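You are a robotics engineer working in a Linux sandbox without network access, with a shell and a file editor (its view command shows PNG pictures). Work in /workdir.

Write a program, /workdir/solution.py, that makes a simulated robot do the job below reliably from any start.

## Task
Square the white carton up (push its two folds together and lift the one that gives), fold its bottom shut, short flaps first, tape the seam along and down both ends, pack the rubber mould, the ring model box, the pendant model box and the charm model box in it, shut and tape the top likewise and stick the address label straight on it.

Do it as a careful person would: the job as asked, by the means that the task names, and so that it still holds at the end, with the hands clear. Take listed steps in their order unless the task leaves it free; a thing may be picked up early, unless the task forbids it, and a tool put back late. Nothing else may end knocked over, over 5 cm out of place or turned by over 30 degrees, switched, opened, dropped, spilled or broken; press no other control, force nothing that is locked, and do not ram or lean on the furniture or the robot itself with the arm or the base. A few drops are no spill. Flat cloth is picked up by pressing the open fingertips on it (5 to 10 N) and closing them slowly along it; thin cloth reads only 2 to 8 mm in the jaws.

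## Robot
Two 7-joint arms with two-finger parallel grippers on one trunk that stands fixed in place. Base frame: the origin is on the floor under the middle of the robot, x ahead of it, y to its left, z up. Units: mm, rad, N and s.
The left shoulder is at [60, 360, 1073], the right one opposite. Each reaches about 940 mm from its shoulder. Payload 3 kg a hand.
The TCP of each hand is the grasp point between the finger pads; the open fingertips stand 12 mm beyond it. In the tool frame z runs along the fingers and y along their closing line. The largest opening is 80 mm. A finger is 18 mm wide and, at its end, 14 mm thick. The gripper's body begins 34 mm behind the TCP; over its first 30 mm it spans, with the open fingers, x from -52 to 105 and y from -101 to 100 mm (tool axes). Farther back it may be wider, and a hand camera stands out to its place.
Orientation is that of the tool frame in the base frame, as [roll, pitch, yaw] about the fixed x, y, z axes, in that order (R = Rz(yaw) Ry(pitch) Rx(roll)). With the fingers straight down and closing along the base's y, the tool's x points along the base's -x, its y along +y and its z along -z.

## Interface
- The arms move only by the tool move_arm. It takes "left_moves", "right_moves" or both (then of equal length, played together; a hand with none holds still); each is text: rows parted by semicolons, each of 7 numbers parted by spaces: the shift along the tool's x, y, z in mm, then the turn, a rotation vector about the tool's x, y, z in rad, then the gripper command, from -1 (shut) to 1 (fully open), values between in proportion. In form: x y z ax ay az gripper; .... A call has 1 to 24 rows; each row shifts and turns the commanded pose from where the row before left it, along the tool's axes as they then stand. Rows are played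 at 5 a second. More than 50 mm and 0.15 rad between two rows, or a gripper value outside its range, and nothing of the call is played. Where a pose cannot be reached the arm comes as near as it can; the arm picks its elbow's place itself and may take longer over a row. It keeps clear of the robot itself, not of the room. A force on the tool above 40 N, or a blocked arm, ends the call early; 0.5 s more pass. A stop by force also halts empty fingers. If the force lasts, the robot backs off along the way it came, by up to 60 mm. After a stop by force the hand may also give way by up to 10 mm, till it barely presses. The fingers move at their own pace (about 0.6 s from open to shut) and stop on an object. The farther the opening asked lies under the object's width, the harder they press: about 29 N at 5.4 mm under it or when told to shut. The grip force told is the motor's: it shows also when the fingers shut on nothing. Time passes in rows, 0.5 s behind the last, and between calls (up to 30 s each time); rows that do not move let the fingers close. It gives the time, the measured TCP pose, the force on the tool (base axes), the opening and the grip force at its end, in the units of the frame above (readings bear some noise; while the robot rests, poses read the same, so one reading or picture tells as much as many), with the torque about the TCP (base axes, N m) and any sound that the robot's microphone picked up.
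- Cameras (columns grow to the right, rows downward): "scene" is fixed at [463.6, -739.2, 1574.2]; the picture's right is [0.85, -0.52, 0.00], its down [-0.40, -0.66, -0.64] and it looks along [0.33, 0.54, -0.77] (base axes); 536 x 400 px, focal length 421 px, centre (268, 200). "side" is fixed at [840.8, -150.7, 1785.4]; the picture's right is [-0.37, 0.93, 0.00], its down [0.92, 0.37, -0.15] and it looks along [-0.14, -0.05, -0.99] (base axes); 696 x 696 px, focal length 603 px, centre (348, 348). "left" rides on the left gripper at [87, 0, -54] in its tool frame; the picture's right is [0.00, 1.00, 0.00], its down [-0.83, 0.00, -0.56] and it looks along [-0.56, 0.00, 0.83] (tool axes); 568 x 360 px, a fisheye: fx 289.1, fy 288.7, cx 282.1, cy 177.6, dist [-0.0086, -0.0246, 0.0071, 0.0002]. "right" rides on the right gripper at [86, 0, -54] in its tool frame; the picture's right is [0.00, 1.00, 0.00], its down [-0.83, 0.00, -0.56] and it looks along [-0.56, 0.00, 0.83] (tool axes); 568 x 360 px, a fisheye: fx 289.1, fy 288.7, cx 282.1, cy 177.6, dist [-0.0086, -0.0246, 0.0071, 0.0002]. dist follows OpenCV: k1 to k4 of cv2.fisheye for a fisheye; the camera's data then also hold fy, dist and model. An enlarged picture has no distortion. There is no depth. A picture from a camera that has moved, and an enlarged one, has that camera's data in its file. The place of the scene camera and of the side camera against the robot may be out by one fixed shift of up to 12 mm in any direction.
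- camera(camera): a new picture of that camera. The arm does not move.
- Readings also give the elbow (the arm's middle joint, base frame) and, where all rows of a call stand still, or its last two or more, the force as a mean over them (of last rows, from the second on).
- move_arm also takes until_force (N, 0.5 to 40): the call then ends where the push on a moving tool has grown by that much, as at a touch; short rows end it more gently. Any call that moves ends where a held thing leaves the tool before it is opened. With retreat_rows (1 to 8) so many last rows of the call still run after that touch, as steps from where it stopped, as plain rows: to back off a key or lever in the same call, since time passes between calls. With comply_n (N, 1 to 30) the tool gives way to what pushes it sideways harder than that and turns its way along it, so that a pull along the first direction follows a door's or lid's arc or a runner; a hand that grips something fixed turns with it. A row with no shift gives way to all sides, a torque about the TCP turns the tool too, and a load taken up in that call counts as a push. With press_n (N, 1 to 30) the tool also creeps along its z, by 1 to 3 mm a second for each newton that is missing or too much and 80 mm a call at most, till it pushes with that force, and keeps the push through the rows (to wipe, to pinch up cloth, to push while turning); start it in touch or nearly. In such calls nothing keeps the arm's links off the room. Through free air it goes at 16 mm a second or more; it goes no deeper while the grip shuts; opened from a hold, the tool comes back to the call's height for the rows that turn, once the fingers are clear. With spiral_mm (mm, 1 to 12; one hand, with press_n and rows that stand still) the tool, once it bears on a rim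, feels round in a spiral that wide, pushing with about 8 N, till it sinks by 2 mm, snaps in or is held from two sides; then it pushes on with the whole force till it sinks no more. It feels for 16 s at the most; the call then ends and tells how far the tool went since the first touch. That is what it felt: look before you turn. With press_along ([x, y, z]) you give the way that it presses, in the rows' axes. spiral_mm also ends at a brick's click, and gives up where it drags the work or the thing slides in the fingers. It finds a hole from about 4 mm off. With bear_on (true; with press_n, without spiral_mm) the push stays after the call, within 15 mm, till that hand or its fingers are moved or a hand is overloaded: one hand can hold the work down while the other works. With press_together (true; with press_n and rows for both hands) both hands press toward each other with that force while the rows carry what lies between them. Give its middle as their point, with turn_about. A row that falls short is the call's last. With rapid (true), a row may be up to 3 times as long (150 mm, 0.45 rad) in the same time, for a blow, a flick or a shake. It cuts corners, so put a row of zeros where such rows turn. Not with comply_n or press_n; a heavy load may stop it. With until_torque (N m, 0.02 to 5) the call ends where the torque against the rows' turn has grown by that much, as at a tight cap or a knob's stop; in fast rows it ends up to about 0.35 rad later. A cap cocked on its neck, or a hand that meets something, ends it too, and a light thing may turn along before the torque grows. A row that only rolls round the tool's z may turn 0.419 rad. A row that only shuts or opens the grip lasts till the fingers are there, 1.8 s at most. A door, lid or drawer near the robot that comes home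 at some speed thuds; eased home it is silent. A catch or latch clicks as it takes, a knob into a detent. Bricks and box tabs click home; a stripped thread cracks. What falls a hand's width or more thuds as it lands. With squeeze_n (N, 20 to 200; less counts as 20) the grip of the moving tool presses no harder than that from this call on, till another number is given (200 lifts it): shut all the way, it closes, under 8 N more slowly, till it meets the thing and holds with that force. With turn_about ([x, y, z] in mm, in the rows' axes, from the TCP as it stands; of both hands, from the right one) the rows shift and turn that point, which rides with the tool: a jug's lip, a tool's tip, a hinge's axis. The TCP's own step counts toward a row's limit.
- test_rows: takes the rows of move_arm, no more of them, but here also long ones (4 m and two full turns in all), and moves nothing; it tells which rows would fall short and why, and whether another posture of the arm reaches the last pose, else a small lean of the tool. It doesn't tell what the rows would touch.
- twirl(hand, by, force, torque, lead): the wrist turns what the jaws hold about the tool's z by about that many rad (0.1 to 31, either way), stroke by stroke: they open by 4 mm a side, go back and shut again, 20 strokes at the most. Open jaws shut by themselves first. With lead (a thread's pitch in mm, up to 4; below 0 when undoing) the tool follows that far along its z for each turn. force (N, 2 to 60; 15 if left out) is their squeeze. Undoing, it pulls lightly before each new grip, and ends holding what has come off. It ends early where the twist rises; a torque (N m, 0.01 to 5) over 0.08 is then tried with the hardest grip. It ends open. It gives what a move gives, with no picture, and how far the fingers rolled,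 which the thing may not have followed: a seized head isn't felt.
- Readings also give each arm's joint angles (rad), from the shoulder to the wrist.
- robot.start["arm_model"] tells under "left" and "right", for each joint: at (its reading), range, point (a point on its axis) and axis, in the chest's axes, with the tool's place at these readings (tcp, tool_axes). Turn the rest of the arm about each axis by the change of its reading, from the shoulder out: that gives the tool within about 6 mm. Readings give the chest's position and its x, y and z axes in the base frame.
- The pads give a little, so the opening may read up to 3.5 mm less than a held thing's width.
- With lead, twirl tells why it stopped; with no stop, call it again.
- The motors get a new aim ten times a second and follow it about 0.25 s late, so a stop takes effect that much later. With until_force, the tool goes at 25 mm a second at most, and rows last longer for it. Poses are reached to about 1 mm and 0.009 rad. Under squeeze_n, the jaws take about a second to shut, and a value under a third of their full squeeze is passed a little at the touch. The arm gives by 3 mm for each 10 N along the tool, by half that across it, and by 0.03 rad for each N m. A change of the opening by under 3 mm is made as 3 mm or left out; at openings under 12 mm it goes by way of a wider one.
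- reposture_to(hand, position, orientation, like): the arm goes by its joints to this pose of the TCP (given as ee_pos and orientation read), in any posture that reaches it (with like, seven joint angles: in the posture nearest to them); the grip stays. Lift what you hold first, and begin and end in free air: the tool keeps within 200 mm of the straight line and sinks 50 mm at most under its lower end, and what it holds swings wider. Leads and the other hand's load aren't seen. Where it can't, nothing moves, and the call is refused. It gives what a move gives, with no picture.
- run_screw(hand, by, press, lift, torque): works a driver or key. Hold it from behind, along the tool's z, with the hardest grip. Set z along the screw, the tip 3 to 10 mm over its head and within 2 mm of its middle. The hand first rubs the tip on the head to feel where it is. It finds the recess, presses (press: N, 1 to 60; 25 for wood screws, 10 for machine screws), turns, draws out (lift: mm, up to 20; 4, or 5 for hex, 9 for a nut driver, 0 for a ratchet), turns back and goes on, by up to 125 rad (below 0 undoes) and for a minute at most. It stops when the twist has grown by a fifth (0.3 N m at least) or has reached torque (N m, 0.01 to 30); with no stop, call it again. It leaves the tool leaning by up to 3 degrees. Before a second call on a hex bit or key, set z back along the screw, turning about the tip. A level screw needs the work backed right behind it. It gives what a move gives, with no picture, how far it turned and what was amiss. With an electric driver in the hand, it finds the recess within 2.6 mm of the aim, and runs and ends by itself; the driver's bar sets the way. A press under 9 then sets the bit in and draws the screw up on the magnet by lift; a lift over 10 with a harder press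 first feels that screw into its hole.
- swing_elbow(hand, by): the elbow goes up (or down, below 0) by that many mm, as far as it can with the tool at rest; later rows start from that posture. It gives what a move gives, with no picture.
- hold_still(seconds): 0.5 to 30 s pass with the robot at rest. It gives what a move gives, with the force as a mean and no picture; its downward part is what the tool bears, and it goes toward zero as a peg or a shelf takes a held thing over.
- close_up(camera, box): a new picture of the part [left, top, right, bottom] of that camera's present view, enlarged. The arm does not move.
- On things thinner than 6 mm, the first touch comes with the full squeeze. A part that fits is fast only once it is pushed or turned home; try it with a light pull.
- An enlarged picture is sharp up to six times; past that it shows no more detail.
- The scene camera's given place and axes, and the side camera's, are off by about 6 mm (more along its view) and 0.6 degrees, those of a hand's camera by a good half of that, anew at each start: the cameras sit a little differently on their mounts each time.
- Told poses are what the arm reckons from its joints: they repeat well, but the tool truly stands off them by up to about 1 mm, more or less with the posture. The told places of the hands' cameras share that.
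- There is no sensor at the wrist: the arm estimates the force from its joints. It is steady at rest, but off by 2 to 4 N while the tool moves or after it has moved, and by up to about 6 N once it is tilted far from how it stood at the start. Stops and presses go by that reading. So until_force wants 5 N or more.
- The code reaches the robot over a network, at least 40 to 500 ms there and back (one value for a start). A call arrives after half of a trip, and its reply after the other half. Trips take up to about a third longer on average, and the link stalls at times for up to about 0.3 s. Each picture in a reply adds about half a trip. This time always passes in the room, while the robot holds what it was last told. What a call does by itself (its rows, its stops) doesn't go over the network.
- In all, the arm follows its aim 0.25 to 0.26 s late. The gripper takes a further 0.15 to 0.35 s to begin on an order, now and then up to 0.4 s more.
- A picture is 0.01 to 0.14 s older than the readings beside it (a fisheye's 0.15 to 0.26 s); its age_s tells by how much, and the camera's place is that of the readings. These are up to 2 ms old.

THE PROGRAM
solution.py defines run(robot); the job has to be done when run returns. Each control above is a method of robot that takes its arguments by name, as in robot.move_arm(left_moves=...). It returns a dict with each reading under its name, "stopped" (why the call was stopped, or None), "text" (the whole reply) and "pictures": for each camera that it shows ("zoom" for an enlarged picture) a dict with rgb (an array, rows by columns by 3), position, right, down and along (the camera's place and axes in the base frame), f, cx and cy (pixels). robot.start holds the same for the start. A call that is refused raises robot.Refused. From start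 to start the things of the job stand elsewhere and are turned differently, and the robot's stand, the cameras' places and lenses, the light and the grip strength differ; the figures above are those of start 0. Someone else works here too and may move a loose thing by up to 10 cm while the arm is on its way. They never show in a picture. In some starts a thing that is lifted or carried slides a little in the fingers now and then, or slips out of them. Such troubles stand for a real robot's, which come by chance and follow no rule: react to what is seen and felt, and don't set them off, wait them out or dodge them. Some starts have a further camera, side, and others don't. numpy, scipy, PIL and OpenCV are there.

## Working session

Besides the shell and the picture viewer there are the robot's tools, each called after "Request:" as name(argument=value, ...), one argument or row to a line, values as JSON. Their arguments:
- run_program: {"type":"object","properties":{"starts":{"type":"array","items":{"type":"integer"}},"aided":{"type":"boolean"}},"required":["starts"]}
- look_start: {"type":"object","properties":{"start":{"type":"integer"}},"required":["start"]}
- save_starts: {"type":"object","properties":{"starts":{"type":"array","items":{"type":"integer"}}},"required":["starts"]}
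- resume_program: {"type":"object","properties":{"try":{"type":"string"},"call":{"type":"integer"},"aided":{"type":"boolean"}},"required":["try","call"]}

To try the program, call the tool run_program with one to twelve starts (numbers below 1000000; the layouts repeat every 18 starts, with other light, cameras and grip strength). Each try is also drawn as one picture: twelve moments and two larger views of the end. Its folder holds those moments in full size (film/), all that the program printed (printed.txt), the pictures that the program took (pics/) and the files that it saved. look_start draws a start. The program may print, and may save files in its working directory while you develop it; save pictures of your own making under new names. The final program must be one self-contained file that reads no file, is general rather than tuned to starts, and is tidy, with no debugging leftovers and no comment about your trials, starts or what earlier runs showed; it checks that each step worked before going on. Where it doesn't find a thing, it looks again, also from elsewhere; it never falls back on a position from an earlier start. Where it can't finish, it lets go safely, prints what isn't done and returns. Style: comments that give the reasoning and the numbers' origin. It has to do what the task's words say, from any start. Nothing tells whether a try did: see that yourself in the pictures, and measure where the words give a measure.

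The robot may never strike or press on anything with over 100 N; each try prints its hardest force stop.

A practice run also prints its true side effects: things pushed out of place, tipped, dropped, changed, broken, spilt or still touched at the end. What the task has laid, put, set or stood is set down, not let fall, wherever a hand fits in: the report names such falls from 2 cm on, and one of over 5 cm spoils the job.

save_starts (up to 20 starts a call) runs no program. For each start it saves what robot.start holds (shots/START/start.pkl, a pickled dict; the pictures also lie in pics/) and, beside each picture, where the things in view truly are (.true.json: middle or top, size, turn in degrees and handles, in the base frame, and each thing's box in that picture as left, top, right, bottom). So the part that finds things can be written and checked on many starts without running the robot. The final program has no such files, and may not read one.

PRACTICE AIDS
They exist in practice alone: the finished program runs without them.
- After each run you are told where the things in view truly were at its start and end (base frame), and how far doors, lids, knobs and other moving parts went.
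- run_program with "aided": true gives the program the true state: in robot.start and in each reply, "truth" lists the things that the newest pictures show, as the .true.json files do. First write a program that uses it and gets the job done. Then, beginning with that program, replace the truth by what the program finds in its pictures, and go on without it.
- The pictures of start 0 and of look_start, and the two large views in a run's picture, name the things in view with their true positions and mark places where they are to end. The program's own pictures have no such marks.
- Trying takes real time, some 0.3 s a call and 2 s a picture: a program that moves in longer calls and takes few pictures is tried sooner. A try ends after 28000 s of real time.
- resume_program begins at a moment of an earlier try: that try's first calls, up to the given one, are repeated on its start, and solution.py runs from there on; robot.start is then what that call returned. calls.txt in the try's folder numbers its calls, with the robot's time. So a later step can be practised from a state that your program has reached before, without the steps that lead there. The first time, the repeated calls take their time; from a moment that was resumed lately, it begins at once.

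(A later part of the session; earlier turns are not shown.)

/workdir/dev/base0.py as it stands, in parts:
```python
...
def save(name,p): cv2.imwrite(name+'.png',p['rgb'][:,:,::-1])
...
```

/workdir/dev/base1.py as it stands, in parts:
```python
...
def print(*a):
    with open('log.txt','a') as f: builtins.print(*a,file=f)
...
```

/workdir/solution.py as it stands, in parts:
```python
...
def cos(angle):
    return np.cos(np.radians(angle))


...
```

Request:
run_program(
  starts=[190,191,192,193,194,195,196,197,198,199],
)

```text
start 190: the program ran to its end; ended at 1542 s after 885 calls; force stops 0; side effects: none; picture: runs/132_start190/film.png
truly, at the start (base frame, mm): white carton middle [652.0, -209.0, 742.0], turned -97.0 degrees; rubber mould middle [643.0, 147.0, 750.0], turned 69.0 degrees; white carton inside top [610.0, -204.0, 818.0], turned -97.0 degrees; ring model box middle [468.0, -210.0, 758.0], turned 70.0 degrees; pendant model box middle [528.0, 21.0, 755.0], turned -179.0 degrees; charm model box middle [401.0, -49.0, 755.0], turned 125.0 degrees; address label middle [665.0, -14.0, 815.0], turned -71.0 degrees; white carton back bottom flap middle [548.0, -347.0, 751.0], turned to 0.0 degrees (shut 90.0, open 0.0); white carton front bottom flap middle [566.0, -199.0, 742.0], turned to 0.0 degrees (shut 90.0, open 0.0); white carton left bottom flap middle [573.0, -169.0, 748.0], turned to 0.0 degrees (shut 90.0, open 0.0); white carton back wall middle [634.0, -358.0, 751.0], turned to 178.0 degrees (shut 90.0, open 0.0); white carton left wall middle [655.0, -179.0, 748.0], turned to 2.0 degrees (shut 90.0, open 0.0); label feeder middle [690.0, -6.0, 777.0], turned -71.0 degrees; white carton back top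 flap middle [720.0, -368.0, 751.0], turned to 0.0 degrees (shut 90.0, open 0.0); white carton front top flap middle [737.0, -219.0, 742.0], turned to 0.0 degrees (shut 90.0, open 0.0); white carton left top flap middle [737.0, -188.0, 748.0], turned to 0.0 degrees (shut 90.0, open 0.0)
truly, at the end (base frame, mm): white carton middle [601.0, -314.0, 790.0], turned -178.0 degrees; rubber mould middle [598.0, -196.0, 754.0], turned -178.0 degrees; white carton inside top [598.0, -238.0, 748.0], turned -178.0 degrees; ring model box middle [594.0, -283.0, 762.0], turned -88.0 degrees; pendant model box middle [596.0, -201.0, 779.0], turned -89.0 degrees; charm model box middle [595.0, -286.0, 795.0], turned 1.0 degrees; address label middle [597.0, -204.0, 840.0], turned -88.0 degrees
truly, parts that move: white carton back bottom flap turns from 90 (shut) to 0 (open) degrees: 0 at the start, -1.5 to 90.3 on the way, 90 at the end; white carton front bottom flap turns from 90 (shut) to 0 (open) degrees: 0 at the start, -1.7 to 90.3 on the way, 90 at the end; white carton left bottom flap turns from 90 (shut) to 0 (open) degrees: 0 at the start, 0 to 111.2 on the way, 89.7 at the end; white carton back wall turns from 90 (shut) to 0 (open) degrees: 178 at the start, 80.2 to 178 on the way, 91 at the end; white carton left wall turns from 90 (shut) to 0 (open) degrees: 2 at the start, 2 to 99.8 on the way, 89 at the end; white carton back top flap turns from 90 (shut) to 0 (open) degrees: 0 at the start, -1.4 to 90.3 on the way, 90.2 at the end; white carton front top flap turns from 90 (shut) to 0 (open) degrees: 0 at the start, -1.5 to 90.3 on the way, 90.2 at the end; white carton left top flap turns from 90 (shut) to 0 (open) degrees: 0 at the start, 0 to 107.2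 on the way, 89.9 at the end
Done.

start 191: the program ran to its end; ended at 1527 s after 876 calls; force stops 1, the hardest at 40 N; side effects: none; picture: runs/132_start191/film.png
truly, at the start (base frame, mm): white carton middle [552.0, -180.0, 742.0], turned -96.0 degrees; rubber mould middle [607.0, -11.0, 750.0], turned 109.0 degrees; white carton inside top [510.0, -176.0, 818.0], turned -96.0 degrees; ring model box middle [544.0, 78.0, 758.0], turned -142.0 degrees; pendant model box middle [510.0, 237.0, 755.0], turned -22.0 degrees; charm model box middle [652.0, 115.0, 755.0], turned -1.0 degrees; address label middle [777.0, 49.0, 815.0], turned -83.0 degrees; white carton back wall middle [536.0, -329.0, 751.0], turned to 178.0 degrees (shut 90.0, open 0.0); white carton left wall middle [555.0, -150.0, 748.0], turned to 2.0 degrees (shut 90.0, open 0.0); white carton back bottom flap middle [450.0, -320.0, 751.0], turned to 0.0 degrees (shut 90.0, open 0.0); white carton front bottom flap middle [466.0, -171.0, 742.0], turned to 0.0 degrees (shut 90.0, open 0.0); white carton left bottom flap middle [473.0, -142.0, 748.0], turned to 0.0 degrees (shut 90.0, open 0.0); white carton right wall middle [533.0, -360.0, 744.0], turned to 2.0 degrees (shut 90.0, open 0.0); white carton back top flap middle [622.0, -338.0, 751.0], turned to 0.0 degrees (shut 90.0, open 0.0); white carton right bottom flap middle [451.0, -351.0, 744.0], turned to -0.0 degrees (shut 90.0, open 0.0); white carton front top flap middle [638.0, -189.0, 742.0], turned to 0.0 degrees (shut 90.0, open 0.0)
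truly, at the end (base frame, mm): white carton middle [632.0, -218.0, 790.0], turned 121.0 degrees; rubber mould middle [734.0, -160.0, 754.0], turned -59.0 degrees; white carton inside top [698.0, -179.0, 748.0], turned 121.0 degrees; ring model box middle [660.0, -199.0, 762.0], turned 31.0 degrees; pendant model box middle [738.0, -155.0, 779.0], turned -60.0 degrees; charm model box middle [665.0, -198.0, 795.0], turned -149.0 degrees; address label middle [727.0, -160.0, 840.0], turned -149.0 degrees
truly, parts that move: white carton back wall turns from 90 (shut) to 0 (open) degrees: 178 at the start, 82 to 178 on the way, 91.1 at the end; white carton left wall turns from 90 (shut) to 0 (open) degrees: 2 at the start, 2 to 98 on the way, 88.9 at the end; white carton back bottom flap turns from 90 (shut) to 0 (open) degrees: 0 at the start, -1.5 to 90.3 on the way, 90 at the end; white carton front bottom flap turns from 90 (shut) to 0 (open) degrees: 0 at the start, -1.9 to 90.3 on the way, 90 at the end; white carton left bottom flap turns from 90 (shut) to 0 (open) degrees: 0 at the start, 0 to 108.5 on the way, 89.7 at the end; white carton right wall turns from 90 (shut) to 0 (open) degrees: 2 at the start, 2 to 98 on the way, 88.9 at the end; white carton back top flap turns from 90 (shut) to 0 (open) degrees: 0 at the start, -1.5 to 90.3 on the way, 90 at the end; white carton right bottom flap turns from 90 (shut) to 0 (open) degrees: -0 at the start, -0 to 108 on the way, 89.7 at the end
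Done.

start 192: the program ran to its end; ended at 1752 s after 923 calls; force stops 0; side effects: none; picture: runs/132_start192/film.png
truly, at the start (base frame, mm): white carton middle [692.0, -215.0, 742.0], turned -100.0 degrees; rubber mould middle [679.0, 213.0, 750.0], turned -100.0 degrees; white carton inside top [651.0, -208.0, 818.0], turned -100.0 degrees; ring model box middle [583.0, 108.0, 758.0], turned -157.0 degrees; pendant model box middle [572.0, 256.0, 755.0], turned 173.0 degrees; charm model box middle [625.0, -21.0, 755.0], turned -6.0 degrees; address label middle [688.0, 95.0, 815.0], turned -96.0 degrees; white carton back bottom flap middle [581.0, -348.0, 751.0], turned to 0.0 degrees (shut 90.0, open 0.0); white carton front bottom flap middle [607.0, -201.0, 742.0], turned to 0.0 degrees (shut 90.0, open 0.0); white carton left bottom flap middle [616.0, -172.0, 748.0], turned to 0.0 degrees (shut 90.0, open 0.0); label feeder middle [714.0, 93.0, 777.0], turned -96.0 degrees; white carton back wall middle [666.0, -363.0, 751.0], turned to 178.0 degrees (shut 90.0, open 0.0); white carton left wall middle [698.0, -186.0, 748.0], turned to 2.0 degrees (shut 90.0, open 0.0); white carton back top flap middle [751.0, -378.0, 751.0], turned to 0.0 degrees (shut 90.0, open 0.0); white carton left top flap middle [779.0, -200.0, 748.0], turned to 0.0 degrees (shut 90.0, open 0.0); white carton front top flap middle [777.0, -230.0, 742.0], turned to 0.0 degrees (shut 90.0, open 0.0)
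truly, at the end (base frame, mm): white carton middle [632.0, -240.0, 790.0], turned 121.0 degrees; rubber mould middle [734.0, -181.0, 754.0], turned -60.0 degrees; white carton inside top [699.0, -201.0, 748.0], turned 121.0 degrees; ring model box middle [660.0, -221.0, 762.0], turned 30.0 degrees; charm model box middle [657.0, -223.0, 795.0], turned 119.0 degrees; address label middle [727.0, -179.0, 840.0], turned -149.0 degrees
truly, parts that move: white carton back bottom flap turns from 90 (shut) to 0 (open) degrees: 0 at the start, -16.2 to 90.3 on the way, 90 at the end; white carton front bottom flap turns from 90 (shut) to 0 (open) degrees: 0 at the start, -16.4 to 90.3 on the way, 90 at the end; white carton left bottom flap turns from 90 (shut) to 0 (open) degrees: 0 at the start, 0 to 106 on the way, 89.7 at the end; white carton back wall turns from 90 (shut) to 0 (open) degrees: 178 at the start, 82.8 to 178 on the way, 91 at the end; white carton left wall turns from 90 (shut) to 0 (open) degrees: 2 at the start, 2 to 97.2 on the way, 89 at the end; white carton back top flap turns from 90 (shut) to 0 (open) degrees: 0 at the start, -1.3 to 90.3 on the way, 90.2 at the end; white carton left top flap turns from 90 (shut) to 0 (open) degrees: 0 at the start, -0.2 to 105.5 on the way, 89.9 at the end; white carton front top flap turns from 90 (shut) to 0 (open) degrees: 0 at the start, -1.6 to 90.3 on the way, 90.2 at the end
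Done.

start 193: the program ran to its end; ended at 1793 s after 1026 calls; force stops 0; side effects: none; picture: runs/132_start193/film.png
truly, at the start (base frame, mm): white carton middle [541.0, -111.0, 742.0], turned -96.0 degrees; rubber mould middle [510.0, 80.0, 750.0], turned 19.0 degrees; white carton inside top [500.0, -107.0, 818.0], turned -96.0 degrees; ring model box middle [417.0, 76.0, 758.0], turned 2.0 degrees; pendant model box middle [506.0, 281.0, 755.0], turned 59.0 degrees; charm model box middle [623.0, 258.0, 755.0], turned -105.0 degrees; address label middle [719.0, 113.0, 815.0], turned -61.0 degrees; white carton back top flap middle [612.0, -269.0, 751.0], turned to 0.0 degrees (shut 90.0, open 0.0); white carton right top flap middle [605.0, -299.0, 744.0], turned to -0.0 degrees (shut 90.0, open 0.0); white carton back wall middle [526.0, -261.0, 751.0], turned to 178.0 degrees (shut 90.0, open 0.0); white carton right wall middle [523.0, -291.0, 744.0], turned to 2.0 degrees (shut 90.0, open 0.0); white carton front top flap middle [627.0, -120.0, 742.0], turned to 0.0 degrees (shut 90.0, open 0.0); white carton back bottom flap middle [440.0, -252.0, 751.0], turned to 0.0 degrees (shut 90.0, open 0.0); white carton left top flap middle [626.0, -90.0, 748.0], turned to 0.0 degrees (shut 90.0, open 0.0); white carton right bottom flap middle [441.0, -282.0, 744.0], turned to -0.0 degrees (shut 90.0, open 0.0); white carton left wall middle [544.0, -81.0, 748.0], turned to 2.0 degrees (shut 90.0, open 0.0)
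truly, at the end (base frame, mm): white carton middle [591.0, -236.0, 790.0], turned -180.0 degrees; rubber mould middle [592.0, -117.0, 754.0], turned -180.0 degrees; white carton inside top [591.0, -159.0, 748.0], turned -180.0 degrees; ring model box middle [589.0, -203.0, 762.0], turned -91.0 degrees; pendant model box middle [590.0, -124.0, 779.0], turned 90.0 degrees; charm model box middle [592.0, -198.0, 795.0], turned -91.0 degrees; address label middle [599.0, -126.0, 840.0], turned -90.0 degrees
truly, parts that move: white carton back top flap turns from 90 (shut) to 0 (open) degrees: 0 at the start, -1.5 to 90.3 on the way, 90.2 at the end; white carton right top flap turns from 90 (shut) to 0 (open) degrees: -0 at the start, -0 to 107.2 on the way, 89.9 at the end; white carton back wall turns from 90 (shut) to 0 (open) degrees: 178 at the start, 81.1 to 178 on the way, 91 at the end; white carton right wall turns from 90 (shut) to 0 (open) degrees: 2 at the start, 2 to 99 on the way, 89 at the end; white carton front top flap turns from 90 (shut) to 0 (open) degrees: 0 at the start, -1.5 to 90.3 on the way, 90.2 at the end; white carton back bottom flap turns from 90 (shut) to 0 (open) degrees: 0 at the start, -1.5 to 90.3 on the way, 90 at the end; white carton left top flap turns from 90 (shut) to 0 (open) degrees: 0 at the start, -0.8 to 107.2 on the way, 89.9 at the end; white carton right bottom flap turns from 90 (shut) to 0 (open) degrees: -0 at the start, -0 to 108.1 on the way, 89.7 at the end
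Trouble: stopped (left hand): the held thing left the tool; the commanded pose is now the measured one
Done.

start 194: the program ran to its end; ended at 1801 s after 1016 calls; force stops 0; side effects: none; picture: runs/132_start194/film.png
truly, at the start (base frame, mm): white carton middle [534.0, -145.0, 742.0], turned -23.0 degrees; rubber mould middle [559.0, 93.0, 750.0], turned 115.0 degrees; white carton inside top [518.0, -184.0, 818.0], turned -23.0 degrees; ring model box middle [446.0, 104.0, 758.0], turned 145.0 degrees; pendant model box middle [629.0, 267.0, 755.0], turned -126.0 degrees; charm model box middle [509.0, 232.0, 755.0], turned 178.0 degrees; address label middle [728.0, 75.0, 815.0], turned -103.0 degrees; white carton left bottom flap middle [474.0, -209.0, 748.0], turned to 0.0 degrees (shut 90.0, open 0.0); white carton front bottom flap middle [500.0, -224.0, 742.0], turned to 0.0 degrees (shut 90.0, open 0.0); white carton back bottom flap middle [638.0, -284.0, 751.0], turned to 0.0 degrees (shut 90.0, open 0.0); white carton left wall middle [507.0, -133.0, 748.0], turned to 2.0 degrees (shut 90.0, open 0.0); white carton right bottom flap middle [667.0, -292.0, 744.0], turned to -0.0 degrees (shut 90.0, open 0.0); white carton back wall middle [672.0, -204.0, 751.0], turned to 178.0 degrees (shut 90.0, open 0.0); white carton left top flap middle [539.0, -57.0, 748.0], turned to 0.0 degrees (shut 90.0, open 0.0); white carton front top flap middle [568.0, -66.0, 742.0], turned to 0.0 degrees (shut 90.0, open 0.0); label feeder middle [754.0, 69.0, 777.0], turned -103.0 degrees
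truly, at the end (base frame, mm): white carton middle [578.0, -199.0, 790.0], turned -180.0 degrees; rubber mould middle [577.0, -80.0, 754.0], turned 1.0 degrees; white carton inside top [578.0, -122.0, 748.0], turned -180.0 degrees; ring model box middle [577.0, -165.0, 762.0], turned 1.0 degrees; pendant model box middle [578.0, -86.0, 779.0], turned 90.0 degrees; charm model box middle [578.0, -160.0, 795.0], turned 90.0 degrees; address label middle [574.0, -86.0, 840.0], turned -90.0 degrees
truly, parts that move: white carton left bottom flap turns from 90 (shut) to 0 (open) degrees: 0 at the start, 0 to 111.4 on the way, 89.7 at the end; white carton front bottom flap turns from 90 (shut) to 0 (open) degrees: 0 at the start, -1.4 to 90.3 on the way, 90 at the end; white carton back bottom flap turns from 90 (shut) to 0 (open) degrees: 0 at the start, -1.5 to 90.3 on the way, 90 at the end; white carton left wall turns from 90 (shut) to 0 (open) degrees: 2 at the start, 2 to 99.8 on the way, 89.2 at the end; white carton right bottom flap turns from 90 (shut) to 0 (open) degrees: -0 at the start, -0 to 105.9 on the way, 89.7 at the end; white carton back wall turns from 90 (shut) to 0 (open) degrees: 178 at the start, 80.2 to 178 on the way, 90.8 at the end; white carton left top flap turns from 90 (shut) to 0 (open) degrees: 0 at the start, -0.4 to 107 on the way, 89.9 at the end; white carton front top flap turns from 90 (shut) to 0 (open) degrees: 0 at the start, -1.5 to 90.3 on the way, 90.2 at the end
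Done.

start 195: the program ran to its end; ended at 1774 s after 1000 calls; force stops 0; side effects: none; picture: runs/132_start195/film.png
truly, at the start (base frame, mm): white carton middle [738.0, -282.0, 742.0], turned -111.0 degrees; rubber mould middle [703.0, -53.0, 750.0], turned -41.0 degrees; white carton inside top [699.0, -267.0, 818.0], turned -111.0 degrees; ring model box middle [623.0, 55.0, 758.0], turned 133.0 degrees; pendant model box middle [736.0, 79.0, 755.0], turned 118.0 degrees; charm model box middle [681.0, 209.0, 755.0], turned -141.0 degrees; address label middle [856.0, 33.0, 815.0], turned -87.0 degrees; white carton back bottom flap middle [604.0, -391.0, 751.0], turned to 0.0 degrees (shut 90.0, open 0.0); white carton front bottom flap middle [658.0, -251.0, 742.0], turned to 0.0 degrees (shut 90.0, open 0.0); white carton left bottom flap middle [672.0, -224.0, 748.0], turned to 0.0 degrees (shut 90.0, open 0.0); white carton back wall middle [685.0, -422.0, 751.0], turned to 178.0 degrees (shut 90.0, open 0.0); white carton left wall middle [749.0, -254.0, 748.0], turned to 2.0 degrees (shut 90.0, open 0.0); label feeder middle [882.0, 35.0, 777.0], turned -87.0 degrees
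truly, at the end (base frame, mm): white carton middle [637.0, -237.0, 790.0], turned 123.0 degrees; rubber mould middle [738.0, -174.0, 754.0], turned 123.0 degrees; white carton inside top [702.0, -196.0, 748.0], turned 123.0 degrees; ring model box middle [665.0, -219.0, 762.0], turned -56.0 degrees; pendant model box middle [732.0, -176.0, 779.0], turned 33.0 degrees; charm model box middle [668.0, -216.0, 795.0], turned 34.0 degrees; address label middle [732.0, -175.0, 840.0], turned -147.0 degrees
truly, parts that move: white carton back bottom flap turns from 90 (shut) to 0 (open) degrees: 0 at the start, -1.5 to 90.3 on the way, 90 at the end; white carton front bottom flap turns from 90 (shut) to 0 (open) degrees: 0 at the start, -1.6 to 90.3 on the way, 90 at the end; white carton left bottom flap turns from 90 (shut) to 0 (open) degrees: 0 at the start, 0 to 106.6 on the way, 89.7 at the end; white carton back wall turns from 90 (shut) to 0 (open) degrees: 178 at the start, 82.9 to 178 on the way, 91.2 at the end; white carton left wall turns from 90 (shut) to 0 (open) degrees: 2 at the start, 2 to 97.1 on the way, 88.8 at the end; white carton left top flap turns from 90 (shut) to 0 (open) degrees: 0 at the start, -0.8 to 106.3 on the way, 89.7 at the end; white carton front top flap turns from 90 (shut) to 0 (open) degrees: 0 at the start, -1.5 to 90.3 on the way, 90 at the end; white carton back top flap turns from 90 (shut) to 0 (open) degrees: 0 at the start, -1.1 to 90.3 on the way, 90 at the end
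Trouble: stopped in row 5 (right hand): the held thing left the tool; the commanded pose is now the measured one
Done.

start 196: the program ran to its end; ended at 1815 s after 1022 calls; force stops 0; side effects: none; picture: runs/132_start196/film.png
truly, at the start (base frame, mm): white carton middle [653.0, -148.0, 742.0], turned -98.0 degrees; rubber mould middle [626.0, 67.0, 750.0], turned -31.0 degrees; white carton inside top [611.0, -142.0, 818.0], turned -98.0 degrees; ring model box middle [531.0, 49.0, 758.0], turned -2.0 degrees; pendant model box middle [580.0, 242.0, 755.0], turned 57.0 degrees; charm model box middle [487.0, 177.0, 755.0], turned 126.0 degrees; address label middle [744.0, 157.0, 815.0], turned -95.0 degrees; white carton back bottom flap middle [546.0, -284.0, 751.0], turned to 0.0 degrees (shut 90.0, open 0.0); white carton front bottom flap middle [568.0, -135.0, 742.0], turned to 0.0 degrees (shut 90.0, open 0.0); white carton left bottom flap middle [576.0, -106.0, 748.0], turned to 0.0 degrees (shut 90.0, open 0.0); white carton right bottom flap middle [546.0, -314.0, 744.0], turned to -0.0 degrees (shut 90.0, open 0.0); white carton back wall middle [632.0, -296.0, 751.0], turned to 178.0 degrees (shut 90.0, open 0.0); label feeder middle [770.0, 154.0, 777.0], turned -95.0 degrees; white carton left wall middle [657.0, -118.0, 748.0], turned to 2.0 degrees (shut 90.0, open 0.0); white carton right wall middle [628.0, -326.0, 744.0], turned to 2.0 degrees (shut 90.0, open 0.0); white carton back top flap middle [717.0, -308.0, 751.0], turned to 0.0 degrees (shut 90.0, open 0.0)
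truly, at the end (base frame, mm): white carton middle [595.0, -182.0, 790.0], turned 144.0 degrees; rubber mould middle [663.0, -88.0, 754.0], turned 144.0 degrees; white carton inside top [639.0, -120.0, 748.0], turned 144.0 degrees; ring model box middle [612.0, -154.0, 762.0], turned 144.0 degrees; pendant model box middle [660.0, -93.0, 779.0], turned -126.0 degrees; charm model box middle [616.0, -151.0, 795.0], turned -126.0 degrees; address label middle [663.0, -94.0, 840.0], turned -126.0 degrees
truly, parts that move: white carton back bottom flap turns from 90 (shut) to 0 (open) degrees: 0 at the start, -16.2 to 90.3 on the way, 90 at the end; white carton front bottom flap turns from 90 (shut) to 0 (open) degrees: 0 at the start, -16.7 to 90.3 on the way, 90 at the end; white carton left bottom flap turns from 90 (shut) to 0 (open) degrees: 0 at the start, 0 to 101.2 on the way, 89.7 at the end; white carton right bottom flap turns from 90 (shut) to 0 (open) degrees: -0 at the start, -0 to 109.8 on the way, 89.7 at the end; white carton back wall turns from 90 (shut) to 0 (open) degrees: 178 at the start, 79.2 to 178 on the way, 91.1 at the end; white carton left wall turns from 90 (shut) to 0 (open) degrees: 2 at the start, 2 to 100.8 on the way, 88.9 at the end; white carton right wall turns from 90 (shut) to 0 (open) degrees: 2 at the start, 2 to 100.8 on the way, 88.9 at the end; white carton back top flap turns from 90 (shut) to 0 (open) degrees: 0 at the start, -16.2 to 90.3 on the way, 90.2 at the end
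Trouble: stopped in row 4 (right hand): the held thing left the tool; the commanded pose is now the measured one
Done.

start 197: the program ran to its end; ended at 1885 s after 992 calls; force stops 0; side effects: none; picture: runs/132_start197/film.png
truly, at the start (base frame, mm): white carton middle [654.0, -116.0, 742.0], turned -85.0 degrees; rubber mould middle [621.0, 177.0, 750.0], turned -73.0 degrees; white carton inside top [612.0, -120.0, 818.0], turned -85.0 degrees; ring model box middle [472.0, 141.0, 758.0], turned -6.0 degrees; pendant model box middle [503.0, 363.0, 755.0], turned 83.0 degrees; charm model box middle [642.0, 387.0, 755.0], turned 125.0 degrees; address label middle [775.0, 150.0, 815.0], turned -86.0 degrees; white carton left bottom flap middle [569.0, -94.0, 748.0], turned to 0.0 degrees (shut 90.0, open 0.0); white carton front bottom flap middle [568.0, -124.0, 742.0], turned to 0.0 degrees (shut 90.0, open 0.0); white carton left wall middle [651.0, -86.0, 748.0], turned to 2.0 degrees (shut 90.0, open 0.0); white carton back bottom flap middle [582.0, -273.0, 751.0], turned to 0.0 degrees (shut 90.0, open 0.0); white carton back wall middle [668.0, -265.0, 751.0], turned to 178.0 degrees (shut 90.0, open 0.0); white carton left top flap middle [733.0, -78.0, 748.0], turned to 0.0 degrees (shut 90.0, open 0.0); white carton front top flap middle [740.0, -108.0, 742.0], turned to 0.0 degrees (shut 90.0, open 0.0); white carton back top flap middle [754.0, -257.0, 751.0], turned to 0.0 degrees (shut 90.0, open 0.0); label feeder middle [801.0, 152.0, 777.0], turned -86.0 degrees
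truly, at the end (base frame, mm): white carton middle [644.0, -216.0, 790.0], turned 121.0 degrees; rubber mould middle [745.0, -157.0, 754.0], turned -60.0 degrees; white carton inside top [710.0, -177.0, 748.0], turned 121.0 degrees; ring model box middle [672.0, -196.0, 762.0], turned 121.0 degrees; pendant model box middle [737.0, -158.0, 779.0], turned 30.0 degrees; charm model box middle [675.0, -193.0, 795.0], turned 31.0 degrees; address label middle [745.0, -164.0, 840.0], turned -149.0 degrees
truly, parts that move: white carton left bottom flap turns from 90 (shut) to 0 (open) degrees: 0 at the start, 0 to 108 on the way, 89.7 at the end; white carton front bottom flap turns from 90 (shut) to 0 (open) degrees: 0 at the start, -1.7 to 90.3 on the way, 90 at the end; white carton left wall turns from 90 (shut) to 0 (open) degrees: 2 at the start, 2 to 98.4 on the way, 88.9 at the end; white carton back bottom flap turns from 90 (shut) to 0 (open) degrees: 0 at the start, -1.5 to 90.3 on the way, 90 at the end; white carton back wall turns from 90 (shut) to 0 (open) degrees: 178 at the start, 81.6 to 178 on the way, 91.1 at the end; white carton left top flap turns from 90 (shut) to 0 (open) degrees: 0 at the start, 0 to 107.3 on the way, 89.9 at the end; white carton front top flap turns from 90 (shut) to 0 (open) degrees: 0 at the start, -2.3 to 90.3 on the way, 90.2 at the end; white carton back top flap turns from 90 (shut) to 0 (open) degrees: 0 at the start, -2 to 90.3 on the way, 90.2 at the end
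Trouble: the carton is not as expected
Trouble: stopped (right hand): the held thing left the tool; the commanded pose is now the measured one
Done.

start 198: the program ran to its end; ended at 1613 s after 967 calls; force stops 0; side effects: none; picture: runs/132_start198/film.png
truly, at the start (base frame, mm): white carton middle [691.0, -287.0, 742.0], turned -70.0 degrees; rubber mould middle [670.0, 6.0, 750.0], turned 47.0 degrees; white carton inside top [652.0, -302.0, 818.0], turned -70.0 degrees; ring model box middle [591.0, -114.0, 758.0], turned 56.0 degrees; pendant model box middle [572.0, 30.0, 755.0], turned -119.0 degrees; charm model box middle [727.0, 161.0, 755.0], turned -25.0 degrees; address label middle [805.0, -32.0, 815.0], turned -98.0 degrees; white carton left bottom flap middle [603.0, -288.0, 748.0], turned to 0.0 degrees (shut 90.0, open 0.0); white carton front bottom flap middle [610.0, -317.0, 742.0], turned to 0.0 degrees (shut 90.0, open 0.0); white carton back bottom flap middle [662.0, -458.0, 751.0], turned to 0.0 degrees (shut 90.0, open 0.0); white carton left wall middle [681.0, -259.0, 748.0], turned to 2.0 degrees (shut 90.0, open 0.0); label feeder middle [831.0, -36.0, 777.0], turned -98.0 degrees; white carton back wall middle [743.0, -428.0, 751.0], turned to 178.0 degrees (shut 90.0, open 0.0); white carton left top flap middle [758.0, -231.0, 748.0], turned to 0.0 degrees (shut 90.0, open 0.0); white carton front top flap middle [772.0, -257.0, 742.0], turned to 0.0 degrees (shut 90.0, open 0.0); covering rubber slab middle [725.0, 500.0, 745.0], turned -90.0 degrees
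truly, at the end (base frame, mm): white carton middle [596.0, -275.0, 790.0], turned 167.0 degrees; rubber mould middle [623.0, -162.0, 754.0], turned 167.0 degrees; white carton inside top [613.0, -201.0, 748.0], turned 167.0 degrees; ring model box middle [601.0, -243.0, 762.0], turned -102.0 degrees; pendant model box middle [617.0, -167.0, 779.0], turned 78.0 degrees; charm model box middle [600.0, -246.0, 795.0], turned 168.0 degrees; address label middle [619.0, -168.0, 840.0], turned -102.0 degrees
truly, parts that move: white carton left bottom flap turns from 90 (shut) to 0 (open) degrees: 0 at the start, 0 to 110.3 on the way, 89.7 at the end; white carton front bottom flap turns from 90 (shut) to 0 (open) degrees: 0 at the start, -1.9 to 90.3 on the way, 90 at the end; white carton back bottom flap turns from 90 (shut) to 0 (open) degrees: 0 at the start, -1.5 to 90.3 on the way, 90 at the end; white carton left wall turns from 90 (shut) to 0 (open) degrees: 2 at the start, 2 to 97.8 on the way, 88.9 at the end; white carton back wall turns from 90 (shut) to 0 (open) degrees: 178 at the start, 82.2 to 178 on the way, 91.1 at the end; white carton left top flap turns from 90 (shut) to 0 (open) degrees: 0 at the start, 0 to 107 on the way, 89.8 at the end; white carton front top flap turns from 90 (shut) to 0 (open) degrees: 0 at the start, -1.5 to 90.3 on the way, 90.1 at the end; white carton back top flap turns from 90 (shut) to 0 (open) degrees: 0 at the start, -1.5 to 90.3 on the way, 90.2 at the end
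Done.

start 199: the program ran to its end; ended at 1766 s after 879 calls; force stops 0; side effects: none; picture: runs/132_start199/film.png
truly, at the start (base frame, mm): white carton middle [669.0, -246.0, 742.0], turned -101.0 degrees; rubber mould middle [746.0, 132.0, 750.0], turned 62.0 degrees; white carton inside top [628.0, -238.0, 818.0], turned -101.0 degrees; ring model box middle [506.0, -6.0, 758.0], turned -138.0 degrees; pendant model box middle [529.0, 130.0, 755.0], turned 177.0 degrees; charm model box middle [598.0, -23.0, 755.0], turned 115.0 degrees; address label middle [750.0, 8.0, 815.0], turned -99.0 degrees; white carton front bottom flap middle [585.0, -229.0, 742.0], turned to 0.0 degrees (shut 90.0, open 0.0); white carton back bottom flap middle [556.0, -376.0, 751.0], turned to 0.0 degrees (shut 90.0, open 0.0); white carton left bottom flap middle [594.0, -200.0, 748.0], turned to 0.0 degrees (shut 90.0, open 0.0); white carton right bottom flap middle [554.0, -407.0, 744.0], turned to -0.0 degrees (shut 90.0, open 0.0); white carton back wall middle [640.0, -393.0, 751.0], turned to 178.0 degrees (shut 90.0, open 0.0); white carton left wall middle [675.0, -216.0, 748.0], turned to 2.0 degrees (shut 90.0, open 0.0); white carton right wall middle [635.0, -423.0, 744.0], turned to 2.0 degrees (shut 90.0, open 0.0); white carton left top flap middle [756.0, -232.0, 748.0], turned to 0.0 degrees (shut 90.0, open 0.0); white carton front top flap middle [754.0, -263.0, 742.0], turned to 0.0 degrees (shut 90.0, open 0.0)
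truly, at the end (base frame, mm): white carton middle [594.0, -271.0, 790.0], turned 156.0 degrees; rubber mould middle [640.0, -163.0, 754.0], turned 156.0 degrees; white carton inside top [625.0, -201.0, 748.0], turned 156.0 degrees; ring model box middle [605.0, -239.0, 762.0], turned 66.0 degrees; pendant model box middle [638.0, -169.0, 779.0], turned -114.0 degrees; charm model box middle [607.0, -235.0, 795.0], turned 66.0 degrees; address label middle [643.0, -168.0, 840.0], turned -114.0 degrees
truly, parts that move: white carton front bottom flap turns from 90 (shut) to 0 (open) degrees: 0 at the start, -1.7 to 90.3 on the way, 89.9 at the end; white carton back bottom flap turns from 90 (shut) to 0 (open) degrees: 0 at the start, -1.5 to 90.3 on the way, 89.9 at the end; white carton left bottom flap turns from 90 (shut) to 0 (open) degrees: 0 at the start, 0 to 105.6 on the way, 89.7 at the end; white carton right bottom flap turns from 90 (shut) to 0 (open) degrees: -0 at the start, -0 to 108.6 on the way, 89.7 at the end; white carton back wall turns from 90 (shut) to 0 (open) degrees: 178 at the start, 79.7 to 178 on the way, 91.1 at the end; white carton left wall turns from 90 (shut) to 0 (open) degrees: 2 at the start, 2 to 100.3 on the way, 88.9 at the end; white carton right wall turns from 90 (shut) to 0 (open) degrees: 2 at the start, 2 to 100.3 on the way, 88.9 at the end; white carton left top flap turns from 90 (shut) to 0 (open) degrees: 0 at the start, 0 to 107.7 on the way, 89.9 at the end
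Done.
```

```bash
cd /workdir; cat dev/ends3.py; cat dev/pm.py; rm -f tmp/m.png; python3 dev/ends3.py 132 && cp tmp/m.png tmp/m132.png; python3 -c "
from PIL import Image
im=Image.open('/workdir/tmp/m132.png'); w,h=im.size; print(w,h)
im.crop((0,0,w,h//2)).save('/workdir/tmp/m132a.png'); im.crop((0,h//2,w,h)).save('/workdir/tmp/m132b.png')"
```

```text
"""per run: bottom near, bottom far, top near, top far, label"""
import sys,glob,os,json
import numpy as np
from PIL import Image, ImageDraw
runs=sorted(glob.glob('runs/%s_start*'%sys.argv[1])); W,H=340,215
m=Image.new('RGB',(W*5,H*len(runs)))
for i,r in enumerate(runs):
    fs=sorted(glob.glob(r+'/pics/*.png'),key=lambda f:int(os.path.basename(f).split('_')[0]))[12:]
    D=[json.load(open(f[:-3]+'json')) for f in fs]
    far=[k for k,(f,d) in enumerate(zip(fs,D)) if 'right' in f and abs(d['along'][2]+.906)<.01 and (abs(d['position'][2]-1005)<6 or abs(d['position'][2]-1079)<6 or abs(d['position'][2]-1054)<6 or abs(d['position'][2]-1129)<6)]
    far=[[k for k in far if D[k]['position'][2]>1100][-1],far[-1]]
    near=[[j for j in range(k) if 'left' in fs[j] and min(abs(-D[j]['along'][2]-np.cos(np.radians(a))) for a in(58,43,68))<.008][-1] for k in far]
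    for c,k in enumerate((near[0],far[0],near[1],far[1],-1)):
        im=Image.open(fs[k]).convert('RGB').crop((70,10,498,281)).resize((W,H))
        ImageDraw.Draw(im).text((5,5),r[-3:]+' '+os.path.basename(fs[k]),fill=(255,255,0)); m.paste(im,(W*c,H*i))
m.save('tmp/m.png')
import sys,glob
from PIL import Image, ImageDraw
run=sys.argv[1]; ns=[int(a) for a in sys.argv[2:]]
W,H=568,360
m=Image.new('RGB',(W*3,H*((len(ns)+2)//3)))
for i,n in enumerate(ns):
    f=glob.glob('runs/%s/pics/%03d_*.png'%(run,n))[0]
    im=Image.open(f).convert('RGB')
    ImageDraw.Draw(im).text((5,5),f.split('/')[-1],fill=(255,255,0))
    m.paste(im,(W*(i%3),H*(i//3)))
m.save('tmp/m.png')
1700 2150
```

View /workdir/tmp/m132a.png

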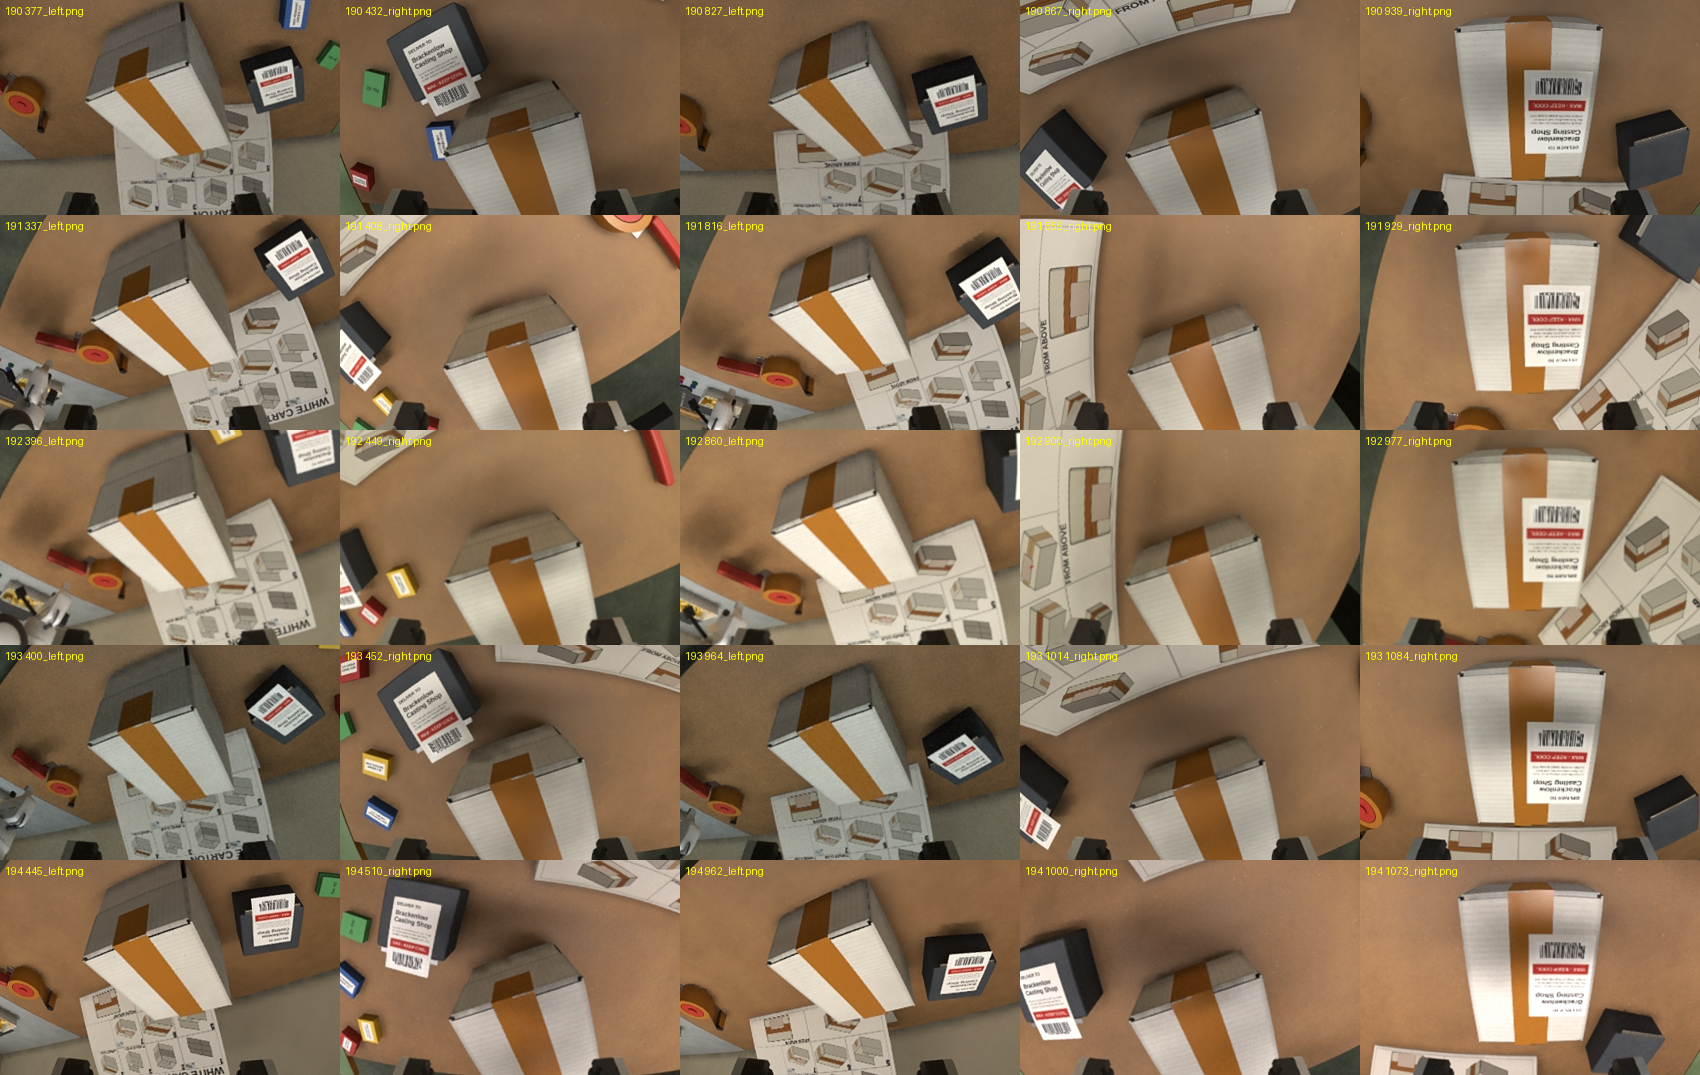

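View /workdir/tmp/m132b.png

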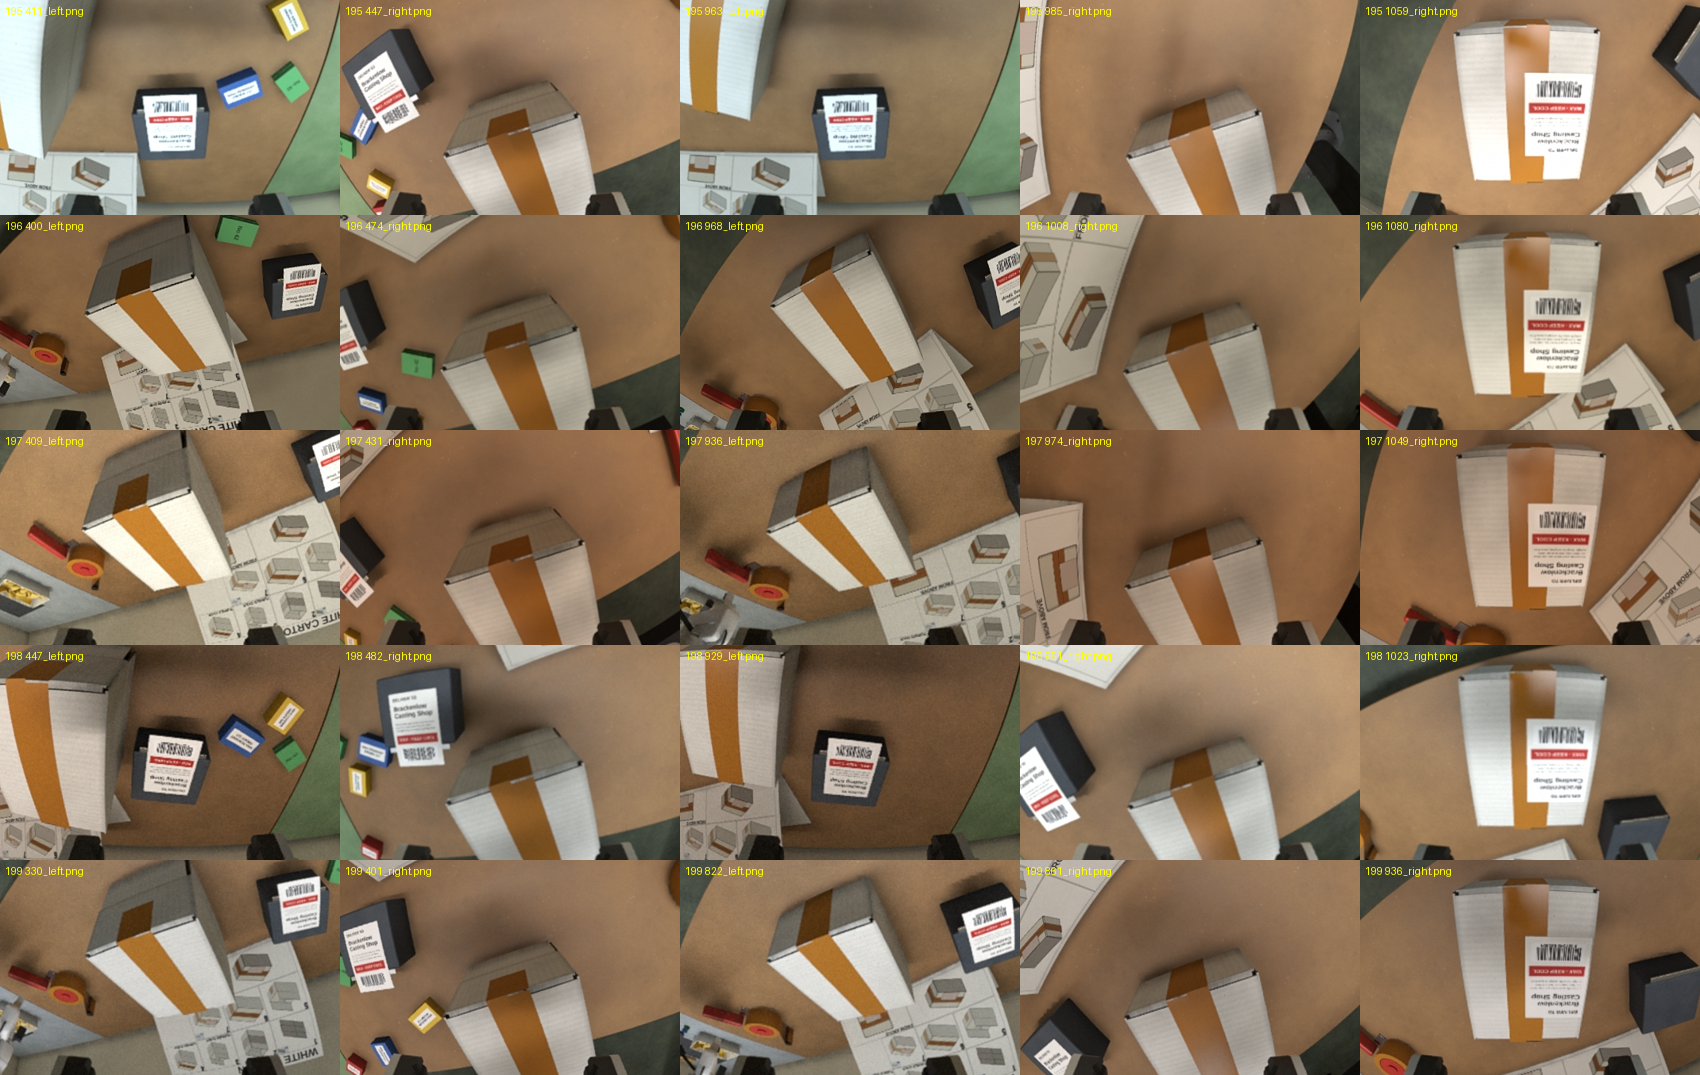

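```bash
cd /workdir; cat > tmp/v.py <<'P'
import glob,os,json,numpy as np
from PIL import Image, ImageDraw
def pics(r):
    fs=sorted(glob.glob('runs/%s/pics/*.png'%r),key=lambda f:int(os.path.basename(f).split('_')[0]))
    return [(int(os.path.basename(f).split('_')[0]),f,json.load(open(f[:-3]+'json'))) for f in fs]
out=[]
for r,ns in (('132_start195',(411,963)),('132_start198',(447,929))):
    P=pics(r)
    for n in ns:
        c=[f for k,f,d in P if k<n and 'left' in f and d['position'][0]<420 and min(abs(-d['along'][2]-np.cos(np.radians(a))) for a in(58,43,68))<.008]
        out.append(c[-1])
P=pics('132_start192')
out+=[f for k,f,d in P if 'right' in f and k>500 and abs(d['along'][2]+.974)<.004][-4:]
W,H=426,270; m=Image.new('RGB',(W*4,H*2))
for i,f in enumerate(out):
    im=Image.open(f).convert('RGB').resize((W,H)); ImageDraw.Draw(im).text((5,5),f.split('/')[1][-3:]+' '+os.path.basename(f),fill=(255,255,0)); m.paste(im,(W*(i%4),H*(i//4)))
m.save('tmp/v.png')
rows=[]
for s in (193,195,196,197):
    r='132_start%d'%s; C=[l.split() for l in open('runs/%s/calls.txt'%r) if l[0].isdigit()]
    P=[p for p in pics(r) if p[0]>0]; cams=[int(c[0]) for c in C if c[-1]=='camera']
    holds=[(int(c[0]),c[1]) for c in C if c[-1]=='hold_still']; print(s,len(P),len(cams),holds)
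    for h,_ in holds[:-1]:
        k=sum(c<h for c in cams); rows.append([P[j][1] for j in (k-2,k-1,k,k+1,k+2)])
W,H=340,215; m=Image.new('RGB',(W*5,H*len(rows)))
for i,row in enumerate(rows):
    for j,f in enumerate(row):
        im=Image.open(f).convert('RGB').resize((W,H)); ImageDraw.Draw(im).text((5,5),f.split('/')[1][-3:]+' '+os.path.basename(f),fill=(255,255,0)); m.paste(im,(W*j,H*i))
m.save('tmp/w.png')
P
python3 tmp/v.py; cmp solution.py bak/solution_c24.py && echo same; grep -n -i "truth\|pickle\|open(\|imwrite\|debug\|print(\|trial\|\bstarts\? [0-9]" solution.py; grep -n "^import\|^from" solution.py; sed -n 1,22p solution.py
```

```text
same
2422:                print("Trouble:", trouble)
2430:                print("Trouble:", trouble)
2438:    print("Not done: " + "; ".join(name for name, _ in job.steps) if job.steps else "Done.")
13:from contextlib import suppress
14:from copy import copy
16:import cv2
17:import numpy as np
18:from scipy.ndimage import gaussian_filter1d
19:from scipy.optimize import least_squares, minimize
20:from scipy.spatial.transform import Rotation
21:from scipy.special import expit, softmax
"""Sets up a flat carton, packs four things in it, tapes it shut and labels it.

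Only the hand cameras are used. They are calibrated against each other and a touch on the
bench, and things are found by fitting their edges. Every hand path is given in the frame of
the thing worked on. As the bench is small and the paths are long, a model of the arms chooses
a place for the carton before each piece of work, and goods that lie there are set aside.
Each step checks its result, and is tried again from what is seen if it failed.

The sizes, colours and stiffnesses below are those of the things themselves; those of the
hands, cameras and arms are from the robot's description.
"""

from contextlib import suppress
from copy import copy

import cv2
import numpy as np
from scipy.ndimage import gaussian_filter1d
from scipy.optimize import least_squares, minimize
from scipy.spatial.transform import Rotation
from scipy.special import expit, softmax
Traceback (most recent call last):
  File "/workdir/tmp/v.py", line 11, in <module>
    out.append(c[-1])
               ~^^^^
IndexError: list index out of range
```

View /workdir/tmp/v.png

```text
The path /workdir/tmp/v.png does not exist. Please provide a valid path.
```

View /workdir/tmp/w.png

```text
The path /workdir/tmp/w.png does not exist. Please provide a valid path.
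```

```bash
cd /workdir; sed -i "s/ and d\['position'\]\[0\]<420 and min(abs(-d\['along'\]\[2\]-np.cos(np.radians(a))) for a in(58,43,68))<.008\]/ and min(abs(-d['along'][2]-np.cos(np.radians(a))) for a in(58,43,68))<.008]/" tmp/v.py; python3 tmp/v.py
```

```text
193 128 128 [(611, '1093.8'), (1022, '1786.1')]
195 124 124 [(502, '914.4'), (995, '1764.8')]
196 134 134 [(658, '1187.7'), (1018, '1807.8')]
197 130 130 [(332, '673.4'), (559, '1084.7'), (987, '1875.6')]
```

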